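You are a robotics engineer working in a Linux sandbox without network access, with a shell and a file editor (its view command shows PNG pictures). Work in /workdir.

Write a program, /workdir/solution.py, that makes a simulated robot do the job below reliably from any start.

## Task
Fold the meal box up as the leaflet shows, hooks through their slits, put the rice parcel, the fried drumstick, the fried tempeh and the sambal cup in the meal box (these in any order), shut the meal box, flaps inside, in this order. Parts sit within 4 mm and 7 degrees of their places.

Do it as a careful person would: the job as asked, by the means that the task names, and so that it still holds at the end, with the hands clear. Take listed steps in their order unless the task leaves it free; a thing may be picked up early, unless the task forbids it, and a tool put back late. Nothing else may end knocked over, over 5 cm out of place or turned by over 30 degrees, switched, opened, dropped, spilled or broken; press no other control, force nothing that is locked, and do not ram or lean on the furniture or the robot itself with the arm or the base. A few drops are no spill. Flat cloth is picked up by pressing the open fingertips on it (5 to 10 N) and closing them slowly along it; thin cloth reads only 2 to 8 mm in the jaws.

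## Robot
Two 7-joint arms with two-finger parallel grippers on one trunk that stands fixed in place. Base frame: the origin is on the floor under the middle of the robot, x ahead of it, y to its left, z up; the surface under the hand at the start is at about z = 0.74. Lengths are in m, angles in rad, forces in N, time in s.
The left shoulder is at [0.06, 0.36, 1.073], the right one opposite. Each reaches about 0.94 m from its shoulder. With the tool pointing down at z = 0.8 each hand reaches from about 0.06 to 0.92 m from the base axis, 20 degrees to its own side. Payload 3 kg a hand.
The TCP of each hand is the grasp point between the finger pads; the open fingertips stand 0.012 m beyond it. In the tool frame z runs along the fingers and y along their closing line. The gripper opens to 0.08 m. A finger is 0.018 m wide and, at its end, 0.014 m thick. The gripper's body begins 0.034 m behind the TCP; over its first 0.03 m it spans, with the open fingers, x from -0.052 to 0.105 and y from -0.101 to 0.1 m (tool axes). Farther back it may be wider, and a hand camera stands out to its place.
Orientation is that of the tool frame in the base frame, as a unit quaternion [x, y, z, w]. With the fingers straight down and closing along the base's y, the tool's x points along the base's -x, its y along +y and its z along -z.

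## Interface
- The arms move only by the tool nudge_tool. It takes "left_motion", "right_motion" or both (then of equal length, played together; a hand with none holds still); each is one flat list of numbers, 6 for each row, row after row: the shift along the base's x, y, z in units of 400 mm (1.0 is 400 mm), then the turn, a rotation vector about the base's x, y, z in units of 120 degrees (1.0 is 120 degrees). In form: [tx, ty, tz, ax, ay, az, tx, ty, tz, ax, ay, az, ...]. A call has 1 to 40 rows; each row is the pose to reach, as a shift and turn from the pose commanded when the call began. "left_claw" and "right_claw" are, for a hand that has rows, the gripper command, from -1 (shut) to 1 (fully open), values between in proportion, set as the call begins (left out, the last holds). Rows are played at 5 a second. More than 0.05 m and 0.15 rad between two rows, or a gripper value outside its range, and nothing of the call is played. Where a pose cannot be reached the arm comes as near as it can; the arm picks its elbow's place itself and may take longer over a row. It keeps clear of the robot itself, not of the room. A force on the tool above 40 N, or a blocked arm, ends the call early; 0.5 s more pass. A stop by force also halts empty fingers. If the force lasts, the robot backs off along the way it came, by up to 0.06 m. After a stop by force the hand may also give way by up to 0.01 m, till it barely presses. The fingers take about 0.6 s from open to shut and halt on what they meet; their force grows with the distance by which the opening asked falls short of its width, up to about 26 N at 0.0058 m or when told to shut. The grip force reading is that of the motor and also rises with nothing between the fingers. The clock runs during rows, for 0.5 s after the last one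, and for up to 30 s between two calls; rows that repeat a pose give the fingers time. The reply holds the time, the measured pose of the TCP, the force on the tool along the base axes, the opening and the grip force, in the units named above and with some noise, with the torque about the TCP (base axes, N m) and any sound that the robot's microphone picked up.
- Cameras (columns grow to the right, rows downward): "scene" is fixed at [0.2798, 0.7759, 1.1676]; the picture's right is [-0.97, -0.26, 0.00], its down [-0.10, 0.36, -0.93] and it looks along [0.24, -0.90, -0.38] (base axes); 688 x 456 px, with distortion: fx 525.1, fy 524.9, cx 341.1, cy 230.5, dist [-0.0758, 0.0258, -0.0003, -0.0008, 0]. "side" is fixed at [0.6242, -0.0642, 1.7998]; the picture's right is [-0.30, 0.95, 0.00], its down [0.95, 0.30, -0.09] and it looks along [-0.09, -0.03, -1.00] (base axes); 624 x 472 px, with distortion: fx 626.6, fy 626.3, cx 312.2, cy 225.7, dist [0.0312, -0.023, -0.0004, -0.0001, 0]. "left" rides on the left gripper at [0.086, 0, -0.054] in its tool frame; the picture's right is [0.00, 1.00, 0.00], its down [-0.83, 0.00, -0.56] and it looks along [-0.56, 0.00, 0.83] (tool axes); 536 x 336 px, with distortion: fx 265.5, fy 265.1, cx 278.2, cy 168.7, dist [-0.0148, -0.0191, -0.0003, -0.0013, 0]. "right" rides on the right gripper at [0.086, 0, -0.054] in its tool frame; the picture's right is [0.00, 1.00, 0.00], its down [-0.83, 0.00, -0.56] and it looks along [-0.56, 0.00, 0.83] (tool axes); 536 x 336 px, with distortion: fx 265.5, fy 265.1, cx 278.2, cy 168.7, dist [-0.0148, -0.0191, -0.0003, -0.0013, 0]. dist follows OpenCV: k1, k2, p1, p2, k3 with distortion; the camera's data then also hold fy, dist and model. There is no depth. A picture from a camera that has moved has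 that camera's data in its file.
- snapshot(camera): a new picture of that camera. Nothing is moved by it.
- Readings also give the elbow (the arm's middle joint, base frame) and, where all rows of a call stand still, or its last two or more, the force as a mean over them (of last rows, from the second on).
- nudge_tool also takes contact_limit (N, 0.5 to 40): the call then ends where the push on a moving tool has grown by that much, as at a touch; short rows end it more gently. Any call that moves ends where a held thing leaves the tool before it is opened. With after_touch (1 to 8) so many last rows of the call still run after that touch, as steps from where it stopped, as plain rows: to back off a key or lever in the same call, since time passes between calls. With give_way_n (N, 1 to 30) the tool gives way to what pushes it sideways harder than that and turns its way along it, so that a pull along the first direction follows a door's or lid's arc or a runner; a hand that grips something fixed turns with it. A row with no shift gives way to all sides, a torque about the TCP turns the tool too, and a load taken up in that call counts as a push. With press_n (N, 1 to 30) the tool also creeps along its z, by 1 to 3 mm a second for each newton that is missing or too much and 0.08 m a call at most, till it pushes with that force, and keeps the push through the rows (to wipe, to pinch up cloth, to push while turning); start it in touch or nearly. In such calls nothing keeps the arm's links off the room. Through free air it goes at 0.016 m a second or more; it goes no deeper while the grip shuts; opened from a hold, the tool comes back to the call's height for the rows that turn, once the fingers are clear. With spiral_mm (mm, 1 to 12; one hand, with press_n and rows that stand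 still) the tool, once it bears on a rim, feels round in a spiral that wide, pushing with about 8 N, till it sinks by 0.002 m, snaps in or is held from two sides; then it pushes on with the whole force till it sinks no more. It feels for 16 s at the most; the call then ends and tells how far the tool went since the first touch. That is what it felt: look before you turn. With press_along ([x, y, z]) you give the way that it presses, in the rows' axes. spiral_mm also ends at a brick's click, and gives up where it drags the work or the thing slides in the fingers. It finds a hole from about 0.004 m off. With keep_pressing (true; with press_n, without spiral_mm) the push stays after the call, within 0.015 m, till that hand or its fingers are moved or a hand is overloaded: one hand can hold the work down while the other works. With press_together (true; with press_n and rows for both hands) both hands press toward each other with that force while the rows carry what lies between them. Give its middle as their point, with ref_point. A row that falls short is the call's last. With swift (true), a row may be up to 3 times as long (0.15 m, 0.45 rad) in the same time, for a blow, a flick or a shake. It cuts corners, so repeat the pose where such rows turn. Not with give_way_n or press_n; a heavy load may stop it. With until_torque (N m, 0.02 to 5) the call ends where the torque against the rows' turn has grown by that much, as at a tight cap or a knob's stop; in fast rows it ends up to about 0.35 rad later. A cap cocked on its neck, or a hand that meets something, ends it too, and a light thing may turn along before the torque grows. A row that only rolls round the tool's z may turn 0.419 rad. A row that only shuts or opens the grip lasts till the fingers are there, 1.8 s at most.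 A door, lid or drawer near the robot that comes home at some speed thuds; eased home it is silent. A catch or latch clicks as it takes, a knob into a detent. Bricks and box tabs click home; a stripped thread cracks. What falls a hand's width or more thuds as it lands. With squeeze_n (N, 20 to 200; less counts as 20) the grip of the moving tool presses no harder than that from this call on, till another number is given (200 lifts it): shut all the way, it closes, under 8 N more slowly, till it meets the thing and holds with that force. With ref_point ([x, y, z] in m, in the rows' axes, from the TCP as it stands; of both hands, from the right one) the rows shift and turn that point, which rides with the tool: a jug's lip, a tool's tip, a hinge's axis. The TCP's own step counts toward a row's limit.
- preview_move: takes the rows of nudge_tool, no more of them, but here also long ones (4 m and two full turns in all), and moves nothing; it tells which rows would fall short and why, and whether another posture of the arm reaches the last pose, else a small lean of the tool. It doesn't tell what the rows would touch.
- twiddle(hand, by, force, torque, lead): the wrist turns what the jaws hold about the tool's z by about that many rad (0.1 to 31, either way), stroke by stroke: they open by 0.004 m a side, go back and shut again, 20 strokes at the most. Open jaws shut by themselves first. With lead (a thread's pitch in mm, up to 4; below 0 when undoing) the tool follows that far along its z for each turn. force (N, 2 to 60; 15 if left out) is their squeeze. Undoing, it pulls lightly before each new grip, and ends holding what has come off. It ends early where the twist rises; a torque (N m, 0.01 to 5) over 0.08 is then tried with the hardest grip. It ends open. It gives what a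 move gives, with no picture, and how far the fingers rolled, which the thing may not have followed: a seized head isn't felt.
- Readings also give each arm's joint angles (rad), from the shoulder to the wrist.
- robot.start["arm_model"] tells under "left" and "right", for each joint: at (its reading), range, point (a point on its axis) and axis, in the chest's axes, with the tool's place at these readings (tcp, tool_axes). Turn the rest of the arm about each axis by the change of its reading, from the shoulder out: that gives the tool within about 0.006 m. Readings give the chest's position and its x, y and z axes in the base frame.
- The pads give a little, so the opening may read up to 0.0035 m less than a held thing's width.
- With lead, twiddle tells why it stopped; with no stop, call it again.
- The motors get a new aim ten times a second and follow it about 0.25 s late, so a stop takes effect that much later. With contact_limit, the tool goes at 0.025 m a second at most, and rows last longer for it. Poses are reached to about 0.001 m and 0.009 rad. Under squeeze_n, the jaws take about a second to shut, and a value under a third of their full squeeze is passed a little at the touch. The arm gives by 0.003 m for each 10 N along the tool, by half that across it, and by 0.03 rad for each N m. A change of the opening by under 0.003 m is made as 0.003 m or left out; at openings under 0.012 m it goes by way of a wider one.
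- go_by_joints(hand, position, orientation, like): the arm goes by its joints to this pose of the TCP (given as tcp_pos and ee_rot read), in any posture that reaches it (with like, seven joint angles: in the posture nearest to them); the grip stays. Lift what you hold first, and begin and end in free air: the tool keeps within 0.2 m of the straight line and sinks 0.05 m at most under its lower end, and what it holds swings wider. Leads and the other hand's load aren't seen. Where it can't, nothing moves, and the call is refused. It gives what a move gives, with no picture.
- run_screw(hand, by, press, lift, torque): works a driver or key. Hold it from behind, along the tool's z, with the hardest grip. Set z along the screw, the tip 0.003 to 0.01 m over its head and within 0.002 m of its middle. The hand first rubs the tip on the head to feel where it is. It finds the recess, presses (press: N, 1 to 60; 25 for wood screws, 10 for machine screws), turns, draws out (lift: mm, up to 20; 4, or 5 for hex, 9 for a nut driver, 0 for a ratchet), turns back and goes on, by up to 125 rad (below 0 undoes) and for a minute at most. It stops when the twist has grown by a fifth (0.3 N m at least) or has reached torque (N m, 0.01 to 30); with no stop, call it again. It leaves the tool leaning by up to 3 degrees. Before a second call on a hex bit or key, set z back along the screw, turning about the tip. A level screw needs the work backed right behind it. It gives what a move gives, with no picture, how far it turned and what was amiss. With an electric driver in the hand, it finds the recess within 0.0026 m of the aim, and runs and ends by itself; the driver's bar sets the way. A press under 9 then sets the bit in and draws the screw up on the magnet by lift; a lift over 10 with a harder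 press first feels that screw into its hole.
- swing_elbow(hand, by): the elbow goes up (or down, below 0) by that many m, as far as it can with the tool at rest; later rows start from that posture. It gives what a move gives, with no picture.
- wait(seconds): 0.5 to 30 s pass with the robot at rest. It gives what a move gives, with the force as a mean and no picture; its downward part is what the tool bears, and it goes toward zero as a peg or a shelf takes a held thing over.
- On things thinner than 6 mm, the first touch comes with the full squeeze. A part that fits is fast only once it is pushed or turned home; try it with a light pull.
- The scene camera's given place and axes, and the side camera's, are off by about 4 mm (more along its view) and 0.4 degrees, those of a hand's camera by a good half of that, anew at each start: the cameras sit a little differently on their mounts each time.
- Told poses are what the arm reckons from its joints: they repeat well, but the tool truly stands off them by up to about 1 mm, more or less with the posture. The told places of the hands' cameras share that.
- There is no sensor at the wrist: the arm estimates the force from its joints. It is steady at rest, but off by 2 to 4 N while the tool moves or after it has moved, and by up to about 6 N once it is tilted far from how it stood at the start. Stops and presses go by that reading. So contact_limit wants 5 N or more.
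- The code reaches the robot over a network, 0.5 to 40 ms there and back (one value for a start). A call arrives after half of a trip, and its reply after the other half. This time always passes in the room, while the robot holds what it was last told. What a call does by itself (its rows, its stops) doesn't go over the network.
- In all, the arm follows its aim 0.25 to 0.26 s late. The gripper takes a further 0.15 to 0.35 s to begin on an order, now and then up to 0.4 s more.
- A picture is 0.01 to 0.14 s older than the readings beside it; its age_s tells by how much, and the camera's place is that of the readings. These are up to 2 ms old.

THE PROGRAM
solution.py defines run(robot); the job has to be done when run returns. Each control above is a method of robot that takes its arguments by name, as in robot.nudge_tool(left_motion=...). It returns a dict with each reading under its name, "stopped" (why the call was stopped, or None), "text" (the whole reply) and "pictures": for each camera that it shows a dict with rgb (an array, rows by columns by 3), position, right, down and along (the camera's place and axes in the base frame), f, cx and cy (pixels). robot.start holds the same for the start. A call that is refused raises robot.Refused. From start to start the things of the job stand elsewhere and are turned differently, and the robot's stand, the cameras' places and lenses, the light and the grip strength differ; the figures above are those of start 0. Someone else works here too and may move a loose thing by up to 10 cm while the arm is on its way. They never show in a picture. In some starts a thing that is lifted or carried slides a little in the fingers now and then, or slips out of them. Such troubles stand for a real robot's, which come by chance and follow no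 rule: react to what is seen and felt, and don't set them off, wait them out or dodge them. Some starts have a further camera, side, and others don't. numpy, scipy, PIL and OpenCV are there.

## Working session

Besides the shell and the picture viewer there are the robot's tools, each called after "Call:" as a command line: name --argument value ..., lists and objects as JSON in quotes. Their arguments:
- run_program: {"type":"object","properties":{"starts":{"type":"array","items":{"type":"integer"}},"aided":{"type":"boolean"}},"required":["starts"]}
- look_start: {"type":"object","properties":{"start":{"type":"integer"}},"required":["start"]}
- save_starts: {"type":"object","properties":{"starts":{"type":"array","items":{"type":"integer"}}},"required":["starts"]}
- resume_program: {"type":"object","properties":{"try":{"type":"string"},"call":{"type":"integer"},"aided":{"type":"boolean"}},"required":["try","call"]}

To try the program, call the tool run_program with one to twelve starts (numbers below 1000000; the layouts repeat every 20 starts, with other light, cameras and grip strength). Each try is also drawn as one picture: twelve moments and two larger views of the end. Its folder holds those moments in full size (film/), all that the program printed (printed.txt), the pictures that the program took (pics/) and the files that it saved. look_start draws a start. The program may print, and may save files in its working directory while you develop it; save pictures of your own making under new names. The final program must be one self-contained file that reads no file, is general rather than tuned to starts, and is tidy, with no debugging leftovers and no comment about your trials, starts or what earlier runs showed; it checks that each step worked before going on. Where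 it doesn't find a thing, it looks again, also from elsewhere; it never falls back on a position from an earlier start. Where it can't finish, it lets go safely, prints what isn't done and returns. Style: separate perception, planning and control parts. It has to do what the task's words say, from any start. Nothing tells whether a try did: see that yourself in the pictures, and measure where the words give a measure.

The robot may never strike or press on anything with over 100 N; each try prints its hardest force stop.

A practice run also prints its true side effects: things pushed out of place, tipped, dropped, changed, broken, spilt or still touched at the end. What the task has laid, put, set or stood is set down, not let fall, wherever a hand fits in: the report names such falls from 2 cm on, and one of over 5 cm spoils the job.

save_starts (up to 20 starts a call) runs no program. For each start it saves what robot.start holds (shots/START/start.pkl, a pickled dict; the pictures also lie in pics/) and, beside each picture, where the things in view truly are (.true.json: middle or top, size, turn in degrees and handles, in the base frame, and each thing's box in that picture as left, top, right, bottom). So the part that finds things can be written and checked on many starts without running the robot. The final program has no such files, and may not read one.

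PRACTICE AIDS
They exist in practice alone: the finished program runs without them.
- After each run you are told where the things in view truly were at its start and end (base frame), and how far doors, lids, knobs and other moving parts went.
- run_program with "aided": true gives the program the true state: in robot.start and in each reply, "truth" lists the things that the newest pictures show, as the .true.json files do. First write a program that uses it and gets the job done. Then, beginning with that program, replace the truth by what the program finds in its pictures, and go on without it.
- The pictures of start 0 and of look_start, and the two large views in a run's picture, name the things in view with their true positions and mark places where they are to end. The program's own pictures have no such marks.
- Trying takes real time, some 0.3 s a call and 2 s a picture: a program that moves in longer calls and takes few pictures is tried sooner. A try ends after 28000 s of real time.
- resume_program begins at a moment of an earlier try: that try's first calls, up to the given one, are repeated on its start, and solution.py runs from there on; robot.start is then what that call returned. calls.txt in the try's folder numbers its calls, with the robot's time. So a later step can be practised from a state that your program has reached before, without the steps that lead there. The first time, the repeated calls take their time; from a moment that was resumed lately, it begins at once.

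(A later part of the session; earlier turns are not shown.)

```bash
cd /workdir; grep -h "!!\|SHORT" runs/097_start349/log.txt runs/097_start355/log.txt | head -30
```

```text
   !! heard: click
   !! heard: click
   !! heard: click
   !! heard: click
   !! left hand out of reach, approached as far as the arm can: row 2 (row 2: the arm would meet the other arm; short by 0.003 m and 0.0 rad)
SHORT [(1, array([-18.8, -18.9,  93.1]), array([-18.9, -49.7, 120.8]), [0.36, 0.197, 0.412, 2.478, 0.237, 0.487, -0.997])]
   !! left hand out of reach, approached as far as the arm can: row 1 (row 1: the arm would meet the other arm; short by 0.013 m and 0.0 rad)
SHORT [(1, array([-25.8, -43.3, 260. ]), array([-18.9, -49.7, 120.9]), [0.36, 0.197, 0.412, 2.478, 0.237, 0.487, -0.997])]
   !! left hand out of reach, approached as far as the arm can: row 2 (row 2: the arm would meet the other arm; short by 0.005 m and 0.0 rad)
SHORT [(1, array([-18.8, -18.9,  93.1]), array([-18.6, -51.8, 121.3]), [0.237, 0.201, 0.534, 2.496, 0.162, 0.461, -0.937])]
   !! left hand out of reach, approached as far as the arm can: row 1 (row 1: the arm would meet the other arm; short by 0.013 m and 0.0 rad)
SHORT [(1, array([-25.7, -46.3, 260. ]), array([-18.6, -51.8, 121.6]), [0.232, 0.201, 0.538, 2.496, 0.173, 0.459, -0.948])]
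   !! left hand out of reach, approached as far as the arm can: row 2 (row 2: the arm would meet the other arm; short by 0.005 m and 0.0 rad)
SHORT [(1, array([-18.8, -18.9,  93.1]), array([-18.9, -51.6, 121.3]), [0.251, 0.199, 0.52, 2.494, 0.188, 0.468, -0.955])]
   !! left hand out of reach, approached as far as the arm can: row 1 (row 1: the arm would meet the other arm; short by 0.012 m and 0.0 rad)
SHORT [(1, array([-25.9, -45.7, 260. ]), array([-18.9, -51.5, 121.1]), [0.251, 0.199, 0.52, 2.494, 0.187, 0.468, -0.953])]
   !! left hand out of reach, approached as far as the arm can: row 2 (row 2: the arm would meet the other arm; short by 0.005 m and 0.0 rad)
SHORT [(1, array([-18.8, -18.9,  93.1]), array([-18.5, -51.7, 121.5]), [0.23, 0.202, 0.539, 2.492, 0.185, 0.469, -0.958])]
   !! left hand out of reach, approached as far as the arm can: row 1 (row 1: the arm would meet the other arm; short by 0.012 m and 0.0 rad)
SHORT [(1, array([-25.5, -45.8, 260. ]), array([-18.5, -51.9, 120.5]), [0.232, 0.204, 0.538, 2.492, 0.183, 0.468, -0.958])]
   !! left hand out of reach, approached as far as the arm can: row 2 (row 2: the arm would meet the other arm; short by 0.003 m and 0.0 rad)
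SHORT [(1, array([-18.8, -18.9,  93.1]), array([-19. , -49.9, 120.6]), [0.229, 0.209, 0.538, 2.482, 0.183, 0.485, -0.951])]
   !! left hand out of reach, approached as far as the arm can: row 1 (row 1: the arm would meet the other arm; short by 0.013 m and 0.0 rad)
SHORT [(1, array([-26. , -43.3, 260. ]), array([-19.1, -49.8, 120.8]), [0.229, 0.209, 0.538, 2.482, 0.183, 0.485, -0.951])]
   !! left hand out of reach, approached as far as the arm can: row 2 (row 2: the arm would meet the other arm; short by 0.005 m and 0.0 rad)
SHORT [(1, array([-18.8, -18.9,  93.1]), array([-18.5, -51.4, 121.8]), [0.311, 0.194, 0.464, 2.489, 0.227, 0.48, -0.986])]
   !! left hand out of reach, approached as far as the arm can: row 1 (row 1: the arm would meet the other arm; short by 0.013 m and 0.0 rad)
SHORT [(1, array([-25.8, -45.5, 260. ]), array([-18.7, -51.8, 122. ]), [0.311, 0.192, 0.464, 2.491, 0.229, 0.48, -0.986])]
   !! left hand out of reach, approached as far as the arm can: row 2 (row 2: the arm would meet the other arm; short by 0.005 m and 0.0 rad)
SHORT [(1, array([-18.8, -18.9,  93.1]), array([-18.7, -51.9, 121.6]), [0.309, 0.192, 0.466, 2.491, 0.229, 0.483, -0.974])]
```

```bash
cd /workdir; cat dev/job.py
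```

```text
# ======================================================================================
# The job: a row of tasks, each of which is checked and, if need be, tried again.
# ======================================================================================

class Bench:
    """The arms and the hands' cameras, and what they have shown of the table and the box."""

    def __init__(self, robot):
        self.robot, self.arms = robot, Arms(robot)
        self.mounts = {hand: Pose() for hand in HANDS}
        self.table = None
        self.box = Box(flat_pose(600, 0, TABLE, 0), dict.fromkeys(PANELS, 0))
        self.doubts = {}
        self.holder = None

    def side_of(self, hand):
        return hand if self.box.frame.yaw > 0 else -hand

    def nearer_hand(self):
        return LEFT if self.box.frame.p[1] > 0 else RIGHT

    def is_at(self, place, distance, angle):
        offset = place.inverse() @ self.box.frame
        return np.linalg.norm(offset.p) < distance and abs(offset.yaw) < angle

    def believe(self, box):
        self.box, self.arms.frame = box, box.frame

    def expect(self, angles):
        self.believe(self.box.folded(angles))

    def view(self, hand):
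        name = HANDS[hand]
        if not self.arms.still:
            self.arms.wait(0.5)
        reply = self.robot.snapshot(camera=name)
        parts = [self.arms.measured(each).apply(part)
                 for each in HANDS for part in hand_blocks(self.arms.gap(each), whole=each != hand)]
        trace_view(self, hand, reply, parts)  #DEV
        return View(hand, reply["pictures"][name], self.mounts, parts, self.arms.offsets[hand])

    def look(self, *hands, within=np.inf, **search):
        """See where the box is, and settle the doubts about its creases."""
        views, before = [self.view(hand) for hand in hands], self.box.frame
        box = locate_box(views, self.box, self.doubts, **search)
        trace_look(self, views, box, self.doubts)  #DEV
        if not box:
            raise Setback("the box is not to be seen")
        self.believe(box if box.angles["floor"] > 3 else box.folded({"floor": 0}))
        self.doubts = {}
        if not self.is_at(before, within, within):
            raise Setback("the box has moved")
        return views

    def over(self, hand, pose, height=110):
        """Waypoints that take a hand up, across and down to pose."""
        return [self.arms.aim(hand).lifted_to(height), pose.lifted_to(height), pose.at(150)]

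    def send_off(self, goals, height, gaps=None):
        if self.holder and self.holder[0] in goals:
            self.holder = None
        self.arms.move({hand: [self.arms.aim(hand).lifted_to(height), goal] for hand, goal in goals.items()}, gaps)
        for hand in goals:
            self.settle(hand)

    def settle(self, hand, wide=False):
        self.arms.settle(hand, elbow_spread(hand, self.box.frame, wide))

    def withdraw(self, *hands):
        """Take hands to where they see the box from their own sides."""
        height = 200 if self.box.angles["wall", BACK] < 20 else 260
        self.send_off({hand: lookout(self.side_of(hand), height) for hand in hands}, height - 90)

    def inspect(self, *hands):
        self.withdraw(*hands)
        if len(hands) == 2:
            self.doubts |= {tab: (35, 90) for tab in TABS if self.box.angles[tab] > 72}
        self.look(*hands)

    def go_high(self, *hands, vantage=VANTAGES[0]):
        """Take hands to where they overlook the whole table."""
        self.send_off({hand: self.arms.frame.inverse() @ survey_pose(hand, vantage) for hand in hands}, 260)

    def survey(self):
        """Search the whole table for the box, from one vantage after another."""
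        for vantage in VANTAGES:
            with suppress(Setback):
                self.go_high(*HANDS, vantage=vantage)
                self.arms.move({hand: [] for hand in HANDS}, dict.fromkeys(HANDS, 80))
                return self.look(*HANDS, reach=320, swing=180)
        raise Setback("the box is nowhere to be seen")

    def let_go(self):
        """Loosen any grip, and draw each hand out along its fingers and up."""
        self.holder = None
        for hand in 2 * list(HANDS):
            with suppress(Setback):
                if self.arms.pose(hand).p[2] < 220:
                    self.arms.go(hand, gap=max(20, self.arms.gap(hand) + 6))
                    out = self.arms.pose(hand) @ Pose((0, 0, -50), speed=80)
                    self.arms.go(hand, out, out.lifted_to(260))

    def recover(self):
        """After a setback: untangle the arms, and see afresh where the box is and how it stands."""
        for hand in HANDS:
            with suppress(Setback):
                self.arms.go_by_joints(hand, survey_pose(hand, VANTAGES[0]), EASY_POSTURE)
        doubts = self.doubts
        if self.box.angles["wall", BACK] > 75:
            doubts = self.doubts = {"lid": (-30, 50), "tuck": (-30, 60)} | doubts
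        self.survey()
        if doubts:
            self.doubts = doubts
            self.inspect(*HANDS)


class Task:
    """One thing to be achieved: what it is, what to do for it, and how to tell that it is done."""

    def __init__(self, aim, act, is_done, tries=6):
        self.aim, self.act, self.is_done, self.tries = aim, act, is_done, tries

    def achieve(self, bench):
        shaken = False
        for attempt in range(self.tries + 1):
            try:
                if shaken:
                    bench.recover()
                    shaken = False
                if self.is_done():
                    return True
                if attempt < self.tries:
                    trace_task(self, bench, attempt)  #DEV
                    self.act()
            except Setback as setback:
                print(f"Setback in trying to {self.aim}: {setback}")
                log('SETBACK', setback)  #DEV
                bench.let_go()
                shaken = True
        return False


class Stage:
    """A part of the job."""

    def __init__(self, bench):
        self.bench, self.arms = bench, bench.arms

    def angle(self, name):
        return self.bench.box.angles[name]

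    def folding(self, aim, name, least, act, *arguments):
        return Task(aim, partial(act, *arguments), lambda: self.angle(name) > least)

    def hooking(self, aim, act):
        return Task(aim, act, lambda: not self.open_corners(), 10)

    def open_corners(self):
        return [tab[1:] for tab in TABS if self.angle(tab) < 72]

    def squeeze_corner(self):
        """On the upright box: press a tab home while the other hand presses on the tab opposite."""
        side, end = self.open_corners()[0]
        opposite = self.bench.side_of(-side)

        def on_tab(hand, deeper):
            return upright_tab_pose(self.bench.side_of(hand), end, deeper)

        def both(deeper, speed):
            self.arms.move({hand: [on_tab(hand, deeper).at(speed)] for hand in HANDS})

        self.bench.inspect(*HANDS)
        self.bench.doubts = dict.fromkeys(TABS, (35, 90))
        self.arms.move({hand: self.bench.over(hand, on_tab(hand, -42)) for hand in HANDS}, dict.fromkeys(HANDS, 20))
        self.arms.go(opposite, on_tab(opposite, -1).at(40))
        both(0, 30)
        st(self.arms, 'squeeze 0', 1, -1)  #DEV
        both(4, 10)
        st(self.arms, 'squeeze 4', 1, -1)  #DEV
        both(-42, 60)
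        st(self.arms, 'off')  #DEV
        self.bench.expect({("tab", side, end): 90, ("tab", -side, end): 90})
        self.bench.inspect(*HANDS)


class Folder(Stage):
    """Folds the flat blank up into an open box."""

    def __init__(self, bench):
        super().__init__(bench)
        self.place = None
        self.calibrated = False
        self.squared = {}
        self.rise = dict.fromkeys(HANDS, 0.5)

    def tasks(self):
        yield Task("find the blank and the table's edge", self.find_blank, lambda: self.place)
        yield Task("slide the blank to the table's edge", self.slide, lambda: self.bench.is_at(self.place, 9, 4), 9)
        yield Task("calibrate the cameras", self.calibrate, lambda: self.calibrated)
        for hand, word in HANDS.items():
            yield self.folding(f"fold up the {word} wall", ("side", hand), 86, self.fold_side, hand)
        for hand, word in reversed(HANDS.items()):
            for end, which in ENDS.items():
                yield self.folding(f"fold the {which} {word} hook", ("hook", hand, end), 70, self.fold_hook, hand, end)
            yield self.folding(f"crease the {word} wing", ("wing", hand), 20, self.crease_wing, hand)
            yield self.folding(f"bend the back {word} tab", ("tab", hand, BACK), 45, self.bend_back_tab, hand)
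        yield self.hooking("hook in the four corners", self.lock_corner)
        for hand, word in HANDS.items():
            yield Task(f"square the {word} wall", partial(self.square_wall, hand), partial(self.squared.get, hand))
        yield Task("turn the box round", partial(turn_box, self.bench), partial(is_turned, self.bench))

    def find_blank(self):
        views = self.bench.survey()
        self.bench.believe(fit_box(views, self.bench.box.folded({"lid": 0}), mounts=self.bench.mounts))
        table = Table(views)
        if table.edge:
            self.bench.table, self.place = table, folding_place(table)
            log('goal', table.edge, self.place.p)  #DEV

    def slide(self):
        """Press on the blank with the open fingers and take it along, slowly, lest it chatter."""
        hand, press, path = plan_slide(self.bench.table, self.bench.box, self.place)
        if len(path) < 2:
            raise Setback("the blank is out of reach")
        self.arms.go(hand, press.shifted(z=150), gap=80)
        self.bench.look(hand, within=15)
        self.arms.go(hand, press.shifted(z=14).at(150), press.at(12))
        self.arms.go(hand, *[(self.arms.frame.inverse() @ place @ press).at(11) for place in path[1:]])
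        self.bench.believe(Box(path[-1], self.bench.box.angles))
        self.bench.go_high(hand)
        self.bench.look(*HANDS)

    def calibrate(self):
        """From how the blank appears, find how each camera sits on its hand and how the arms' reckonings differ."""
        seen = {}
        for hand in HANDS:
            views = []
            for pose in calibration_poses(hand):
                self.arms.go(hand, pose)
                views.append(self.bench.view(hand))
            self.bench.send_off({hand: lookout(hand, out=300)}, 200)
            seen[hand] = calibrate_camera(views, self.bench.box, self.bench.mounts)
            trace_look(self.bench, views, seen[hand], None)  #DEV
        if not all(seen.values()) or np.linalg.norm(seen[LEFT].frame.p - seen[RIGHT].frame.p) > 6:
            raise Setback("the views of the blank do not agree")
        for hand in HANDS:
            self.arms.correct(hand, (seen[-hand].frame.p - seen[hand].frame.p) / 2)
        self.calibrated = True

    def hold(self, hand, y, wide=False):
        """Pin the blank to the table with the open fingers of one hand."""
        if not self.bench.is_at(self.place, 30, 12):
            self.bench.go_high(*HANDS)
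            self.slide()
        if self.bench.holder == (hand, y, wide):
            return
        self.bench.withdraw(-hand)
        pose = holding_pose(hand, y)
        self.arms.go(hand, *self.bench.over(hand, pose.lifted_to(85), 85), gap=80)
        self.bench.settle(hand, wide)
        self.arms.go(hand, pose.shifted(z=14).at(150), pose.at(10))
        self.bench.holder = hand, y, wide
        self.bench.look(-hand, within=10)

    def feel_card(self, hand, crease, inset=5):
        """Touch the card near its edge, to learn how much higher the table is than the arm reckons."""
        out = crease.length - inset
        self.arms.go(hand, *self.bench.over(hand, crease.edge(out, 5), 40), crease.edge(out, 0).at(8), gap=0)
        self.rise[hand] = self.arms.pose(hand).p[2] - crease.edge(out, CARD).p[2]
        self.arms.go(hand, crease.edge(out, 3.5).at(30), crease.edge(crease.length + 4, 3.5).at(50))

    def catch_edge(self, hand, crease):
        """Press the fingers against a panel's cut edge; returns how far from the crease they met it, if they did."""
        start, end = crease.length + 4, crease.length - 4
        up = aim = self.rise[hand] + 0.4
        for _ in range(5):
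            self.arms.go(hand, crease.edge(start, up + 2).at(100), crease.edge(start, up).at(5),
                         crease.edge(start - 3, aim).at(8), crease.edge(end, aim).at(8))
            offset = self.arms.pose(hand).p - crease.edge(0, up).p
            met = offset @ crease.frame.R[:, 0]
            st(self.arms, f'caught up {up:.1f} aim {aim:.1f} du {met - crease.length:.1f}', hand)  #DEV
            if offset[2] > 0.45:
                aim -= min(offset[2], 0.8)
            elif met < end + 2:
                end = met - 3.5
            else:
                return met
        return None

    def prise(self, hand, crease, angle, relief=0, lean=0):
        """Lift a flat panel by friction on its cut edge, and ease the push by relief once it is on its way.

        Toward the end the fingers lean with the panel, as an edge that slides up them has its hook rolled open.
        """
        met = self.catch_edge(hand, crease)
        if not met:
            raise Setback("the fingers do not catch the edge of the card")
        arc = [(met - 3.5 + relief * min(a / 28, 1), a) for a in steps(0, angle, 7)[1:]]
        up = self.rise[hand] + 0.4
        way = [crease.edge(r * cos(a), r * sin(a) + up, max(a - angle + lean, 0)).at(25) for r, a in arc]
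        self.arms.go(hand, *way)
        st(self.arms, 'prised', hand)  #DEV

    def loosen_wall(self, hand, crease):
        """Bend a wall up so that it springs back to where a finger fits under it."""
        self.feel_card(hand, crease)
        self.prise(hand, crease, 42)
        if np.linalg.norm(self.arms.pose(hand).p - self.arms.aim(hand).p) < 1.3:
            raise Setback("the wall slipped off the fingers")
        self.arms.go(hand, crease.edge(64, 36).at(100))

    def fold_side(self, hand):
        """Fold a side wall almost flat onto the floor, so that it springs back to upright."""
        name = "side", hand
        crease = Crease(name, 0)
        self.hold(-hand, 40)
        self.bench.doubts = {name: (0, 120)}
        if self.angle(name) < 12:
            self.loosen_wall(hand, crease)
        else:
            self.arms.go(hand, crease.edge(64, 36), gap=0)
        onward = [crease.on_face(46, a).at(100) for a in (105, 120, 135, 150, 160, 164, 167, 168)]
        self.arms.go(hand, *crease.sweep(90), *onward)
        st(self.arms, 'top', hand)  #DEV
        self.arms.wait(0.6)
        self.arms.go(hand, *[crease.on_face(46, a).at(100) for a in (150, 130, 110, 90, 75)], crease.edge(14, 75))
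        self.bench.expect({name: 91})
        self.bench.inspect(hand)

    def fold_hook(self, hand, end):
        """Roll a hook right over onto its tab, so that it springs back to square."""
< truncated lines 332-544 >
...           if ratings:
                return best_rated(ratings)
        raise Setback(f"the {food.name} is nowhere to be seen")

    def approach(self, food):
        """Come down over a food, looking again on the way; returns the hand and its grip in the base frame."""
        pose = self.search(food)
        hand = LEFT if pose.p[1] > self.bench.box.frame.p[1] else RIGHT
        self.bench.send_off({-hand: lookout(self.bench.side_of(-hand), out=225)}, 260)
        grip, height, travel = plan_grip(hand, food, pose, self.bench.box), 150, 230
        for _ in range(8):
            hover = self.arms.frame.inverse() @ grip.shifted(z=height)
            self.arms.go(hand, *self.bench.over(hand, hover, travel), gap=80)
            if height > 100:
                self.bench.settle(hand)
            view = self.bench.view(hand)
            pose = best_rated(FoodFinder(view, food).find(cells_near(pose.p, 140)))
            if not pose:
                break
            before, grip = grip, plan_grip(hand, food, pose, self.bench.box)
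            still = np.linalg.norm(grip.p - before.p) < height / 10
            if still and height < 100:
                return hand, grip
            fallen = still and food is CUP and self.rightings_left and find_fallen_cup(view, pose)
            if fallen:
                self.right_cup(hand, *fallen)
                return self.approach(food)
            height, travel = (60, 0) if still else (150, 150)
        raise Setback(f"the {food.name} is not where it was seen")

    def right_cup(self, hand, shape, pose):
        """Roll a fallen cup from its lid onto its side or from that onto its foot, after taking it from the box."""
        self.rightings_left -= 1
        log('FALLEN', shape is UPTURNED_CUP, pose.p, round(pose.yaw), TR.get(CUP.name, {}).get('tilt'))  #DEV
        grip, into_frame = plan_grip(hand, shape, pose, self.bench.box), self.arms.frame.inverse()
        self.arms.go(hand, into_frame @ grip.shifted(z=170))
        if np.linalg.norm(pose.p - self.bench.box.frame.p) < 220:
            self.grasp(hand, shape, grip)
            return self.put_back(hand, shape, self.first_grips.get(hand, grip))
        level, rolled = (into_frame @ righting_pose(hand, grip, pitch) for pitch in (0, 52))
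        self.grasp(hand, shape, Pose(grip.p + (0, 0, 2), hand_axes(grip.yaw, 20)))
        self.arms.go(hand, self.arms.aim(hand).shifted(z=15), level.shifted(z=10), rolled.shifted(z=10), carrying=True)
        self.arms.go(hand, rolled.at(25), contact_limit=7)
        st(self.arms, f'rolled {self.arms.pose(hand).p - rolled.p}', hand)  #DEV
        self.arms.go(hand, gap=CUP.width + 22)
        self.arms.go(hand, rolled.shifted(z=50).at(100), level.shifted(z=100))

    def holds(self, hand, asked):
        return self.arms.gap(hand) > asked + 0.6

    def grasp(self, hand, food, grip):
        """Close gently on a food; returns the opening that was asked for, which the food keeps the fingers from."""
        grip = self.arms.frame.inverse() @ grip
        self.arms.go(hand, grip.shifted(z=50), grip.shifted(z=26).at(100), gap=food.width + 22)
        self.arms.go(hand, grip.at(25), contact_limit=7)
        if self.arms.pose(hand).p[2] > grip.p[2] + 3:
            raise Setback("the fingers have come down on something")
        for asked in food.width - vec(4.5, 7.5, 10.5):
            self.arms.go(hand, gap=asked)
            log('grasp', asked, self.arms.gap(hand), self.arms.read(hand, 'grasp_force'))  #DEV
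            if self.holds(hand, asked + 0.6):
                return asked
        raise Setback(f"the fingers have missed the {food.name}")

    def put_in(self, hand, food, asked):
        held = food_grip(food).inverse()
        spot = Packing(food, self.packed).spot(held)
        ahead = spot.shifted(y=-18, z=78)
        beside = ahead.shifted(230 * self.bench.side_of(hand) - ahead.p[0])
        self.arms.go(hand, self.arms.aim(hand).shifted(z=40).at(100), beside, ahead, carrying=True)
        self.bench.look(-hand, within=20)
        log('spot', spot.p, round(spot.yaw + 90), 'held', ferr(food, self.arms.measured(hand) @ held))  #DEV
        self.arms.go(hand, ahead, spot.shifted(z=66).at(80), carrying=True)
        self.arms.go(hand, spot.at(25), contact_limit=7, carrying=True)
        st(self.arms, f'down {self.arms.pose(hand).p[2] - spot.p[2]:.1f} gap {self.arms.gap(hand):.1f}', hand)  #DEV
        if not self.holds(hand, asked):
            raise Setback("it has slipped out")
        if self.arms.pose(hand).p[2] > spot.p[2] + 14:
            raise Setback("something is in its way")
        self.arms.go(hand, gap=food.width + 5)
        self.packed[food] = spot @ held
        self.arms.go(hand, spot.shifted(z=60).at(80))

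    def over_lid(self, hand, pose):
        return [self.arms.aim(hand).shifted(y=-15).lifted_to(240), pose.lifted_to(240), pose.at(150)]

    def put_back(self, hand, food, grip):
        grip = self.arms.frame.inverse() @ grip
        self.arms.go(hand, *self.over_lid(hand, grip.shifted(z=15)))
        self.arms.go(hand, grip.at(25), contact_limit=7)
        self.arms.go(hand, gap=food.width + 15)

    def shove(self, hand, food, azimuth):
        """Push a food aside with the shut fingers, to make room for the next."""
        way = Packing(food, self.packed).shove(self.packed[food], azimuth)
        log('shove', azimuth, way and [p.p[:2] for p in way])  #DEV
        if not way:
            return
        start, touch, end = way
        past_lid = self.arms.aim(hand).shifted(y=-35), start.shifted(0, -18, 80)
        self.arms.go(hand, *past_lid, start.shifted(z=57).at(80), gap=0)
        self.arms.go(hand, start.shifted(z=22).at(80))
        self.arms.go(hand, start.at(25), end.at(20), contact_limit=7)
        st(self.arms, 'shoved', hand)  #DEV
        direction = vec(cos(azimuth), sin(azimuth), 0)
        reached = self.arms.aim(hand)
        self.packed[food] = self.packed[food].shifted(*direction * max((reached.p - touch.p) @ direction, 0))
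        clear = reached.shifted(*-3 * direction)
        self.arms.go(hand, clear, clear.shifted(z=57).at(80))
        self.take_stock(hand, food)

    def take_stock(self, hand, newest):
        """Look into the box from above, to see what lies where."""
        pose = Pose((0, 10, 185), hand_axes(-90, -12))
        self.arms.go(hand, *self.over_lid(hand, pose), gap=80)
        view, _ = self.bench.look(hand, -hand)
        frame = self.bench.box.frame
        cells = frame.inverse().apply(np.stack(np.broadcast_arrays(MAP_X[:, None], MAP_Y, TABLE), axis=-1))
        inside = (np.abs(cells[..., 0]) < 76) & (np.abs(cells[..., 1]) < 46)
        for food in {**self.packed, newest: None}:
            if food in self.packed:
                likely = cells_near(frame.apply(self.packed[food].p), 20)
            else:
                likely = ~np.any([cells_near(frame.apply(each.p), 35) for each in self.packed.values()], axis=0)
            seen = best_rated(FoodFinder(view, food).find(inside & likely))
            if seen:
                self.packed[food] = frame.inverse() @ seen
            if seen and food is CUP and find_fallen_cup(view, seen):
                print("The sambal cup has fallen over in the box, where there is no room to stand it up.")
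        trace_stock(self)  #DEV


class Closer(Stage):
    """Shuts the lid with its three flaps inside."""

    def tasks(self):
        yield from self.preparations()
        yield Task("shut the lid with its flaps inside", self.shut, self.is_shut, 12)

    def preparations(self):
        yield self.hooking("hook in any corner that has come loose", self.squeeze_corner)
        for hand, word in HANDS.items():
            yield self.folding(f"fold in the {word} wing", ("wing", -hand), 70, self.fold_wing, hand)
        yield self.folding("crease the tuck flap", "tuck", 22, self.crease_tuck_flap)
        yield self.folding("bend the lid forward", "lid", 25, self.bend_lid)

    def lid(self):
        """How far the lid leans forward of upright."""
        return self.angle(("wall", BACK)) + self.angle("lid") - 90

    def are_in(self, *flaps):
        return all(self.angle(flap) > 70 for flap in flaps)

    def is_shut(self):
        return self.lid() > 87.5 and self.are_in("tuck", *WINGS) and not self.open_corners()

    def inspect_flaps(self):
        """Look from higher up than usual, as the fingers would hide the top of the upright lid."""
        self.bench.send_off({hand: lookout(-hand, 340) for hand in HANDS}, 170)
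        self.bench.look(*HANDS)

    def take_lid(self, hand):
        """Pinch the tuck flap and hold the lid upright by it."""
        if not is_turned(self.bench) and self.lid() < 25:
            turn_box(self.bench)
        self.bench.doubts = {"lid": (-10, 20)}
        self.bench.inspect(*HANDS)
        way = [tuck_grip_pose(-hand, lid, self.angle("tuck")).at(100) for lid in steps(self.lid(), 0, 8)]
        self.arms.go(hand, way[0] @ Pose((0, 0, -50)), way[0], gap=30)
        self.arms.pinch(hand)
        self.bench.doubts = {"lid": (-10, 30), "tuck": (-10, 60)}
        self.arms.go(hand, *way)

    def fold_wing(self, hand):
        """Pinch a wing almost flat against the lid, so that it springs back to just past square."""
        way = [wing_pose(-hand, *stage) for stage in
               ((-45, 4), (-22, 4), (-16, 4), (-11, 10), (-4, 13), (2, 13.5), (12, 13.5), (17, 10))]
        self.take_lid(-hand)
        self.bench.doubts[("wing", -hand)] = 20, 100
        self.arms.go(hand, way[0], gap=0)
        self.arms.go(hand, way[1].at(25), gap=16)
        st(self.arms, 'by wing', hand, -hand)  #DEV
        self.arms.go(hand, *[pose.at(20) for pose in way[2:-1]])
        st(self.arms, f'slot {self.arms.gap(hand):.1f}', hand, -hand)  #DEV
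        self.arms.go(hand, *3 * [way[-1].at(15)], gap=0)
        st(self.arms, f'hem {self.arms.gap(hand):.1f} {self.arms.read(hand, "grasp_force")}', hand, -hand)  #DEV
        self.arms.go(hand, gap=56)
        st(self.arms, 'open', hand, -hand)  #DEV
        self.arms.go(hand, way[0].at(100))
        self.arms.go(-hand, gap=30)
        self.arms.go(-hand, self.arms.aim(-hand).shifted(z=50))
        self.bench.expect({("wing", -hand): 93})
        self.inspect_flaps()

    def crease_tuck_flap(self):
        """Pinch the flap and roll it forward, with the farther hand, whose wrist has more room for that."""
        hand, leaning = -self.bench.nearer_hand(), self.lid() > 10
        self.take_lid(hand)
        self.arms.go(hand, *[tuck_grip_pose(-hand, 0, a) for a in steps(self.angle("tuck"), 90, 8)])
        if leaning:
            self.arms.wait(6)  # A lid that is bent already takes up part of the roll, so the crease needs time to set.
        st(self.arms, 'rolled', hand)  #DEV
        self.arms.go(hand, *[tuck_grip_pose(-hand, 0, a) for a in steps(82, 40, 8)])
        self.arms.go(hand, gap=30)
        self.arms.go(hand, self.arms.aim(hand) @ Pose((0, 0, -45)), lookout(-hand))
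        self.bench.expect({"tuck": 35})
        self.inspect_flaps()

    def push_lid(self, last, dwell=0):
        """Push the lid down to the last angle with the shut fingers, and let it spring back."""
        way = [lid_push_pose(-LEFT, lid).at(70 if lid < 70 else 15) for lid in steps(self.lid() - 6, last, 7)]
        self.bench.withdraw(*HANDS)
        self.bench.doubts = {"lid": (0, last - 15), "tuck": (15, last - 5)}
        self.arms.go(LEFT, way[0].lifted_to(240), *way, gap=0)
        st(self.arms, 'lid bent', LEFT)  #DEV
        if dwell:
            self.arms.wait(dwell)
            st(self.arms, 'dwelt', LEFT)  #DEV
        back = [lid_push_pose(-LEFT, lid).at(100) for lid in steps(last, last - 44, 7)]
        self.arms.go(LEFT, *back, back[-1].shifted(z=65), lookout(-LEFT))

    def bend_lid(self):
        """Crease the lid so far forward that a hand fits in behind the box."""
        if not is_turned(self.bench, 12):
            turn_box(self.bench)
        self.push_lid(66)
        self.bench.expect({"lid": 32})
        self.bench.inspect(*HANDS)

    def ease_tuck_flap(self):
        """Lever the flap open over the front wall, as one that has set square has no spring to hold the lid."""
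        self.push_lid(92, dwell=1)
        self.bench.expect({"tuck": 55})
        self.bench.inspect(*HANDS)

    def shut(self):
        """Take up the shutting from wherever the lid and its flaps stand."""
        hand = -self.bench.nearer_hand()
        for task in self.preparations():
            if not task.is_done():
                return task.act()
        if self.lid() < 72 and self.angle("tuck") > 75:
            return self.ease_tuck_flap()
        if self.lid() < 72 and not is_turned(self.bench):
            return self.crease_tuck_flap()
        self.bench.doubts = {"lid": (20, 95), "tuck": (-20, 45)}
        if self.lid() < 78 or not self.are_in("tuck"):
            self.tuck_in(hand)
        else:
            self.steer(hand, 73, self.bench.over(hand, tucking_pose(-hand, 73, self.lid() - 8, -68, 64), 165))
        self.steer(hand, 73, [tucking_pose(-hand, 73, lid, -68, 60).at(10) for lid in (85, 88, 90.5)])
        self.bench.expect(dict.fromkeys(("lid", "tuck"), 90))
        self.bench.inspect(*HANDS)

    def steer(self, hand, gap, way):
        self.arms.go(hand, *way, gap=gap)
        st(self.arms, f'tuck {self.arms.gap(hand):.1f}', hand)  #DEV
        if np.linalg.norm(self.arms.pose(hand).p - self.arms.aim(hand).p) > 7:
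            raise Setback("a flap has jammed")

    def tuck_in(self, hand):
        """The front finger steers the flap in as the rear one lowers the lid; the other hand backs the box."""
        behind = backing_pose(hand, 14)
        round_box = [behind.shifted(190 * hand, 0, 130), behind.shifted(150 * hand, 0, 40)]
        arc = [tucking_pose(-hand, 56, *stage).at(30) for stage in plan_tuck(self.angle("tuck"))]
        way = [arc[0].shifted(*lid_point(lid, 0, 98, 0) - lid_point(62, 0, 98, 0)).at(70)
               for lid in steps(min(self.lid(), 62) - 10, 62, 7)]
        self.bench.settle(-hand, wide=True)
        self.steer(hand, 56, self.bench.over(hand, way[0], 225) + way)
        self.arms.go(-hand, *round_box, behind, backing_pose(hand, 0.5).at(30), gap=80)
        st(self.arms, 'backed', -hand)  #DEV
        self.steer(hand, 56, arc)
        for gap, stages in LOWERING.items():
            self.steer(hand, gap, [tucking_pose(-hand, gap, *stage).at(25) for stage in stages])
        self.arms.go(-hand, behind.at(60), *reversed(round_box))


def run(robot):
    bench = Bench(robot)
    tasks = [task for stage in (Folder, Packer, Closer) for task in stage(bench).tasks()]
    tasks = trace_start(bench, tasks)  #DEV
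    while tasks and tasks[0].achieve(bench):
        tasks.pop(0)
    if tasks:
        bench.let_go()
        print("Not done:", "; ".join(task.aim for task in tasks))
    else:
        print("The meal box is folded, filled and shut.")
    trace_end(bench)  #DEV
```

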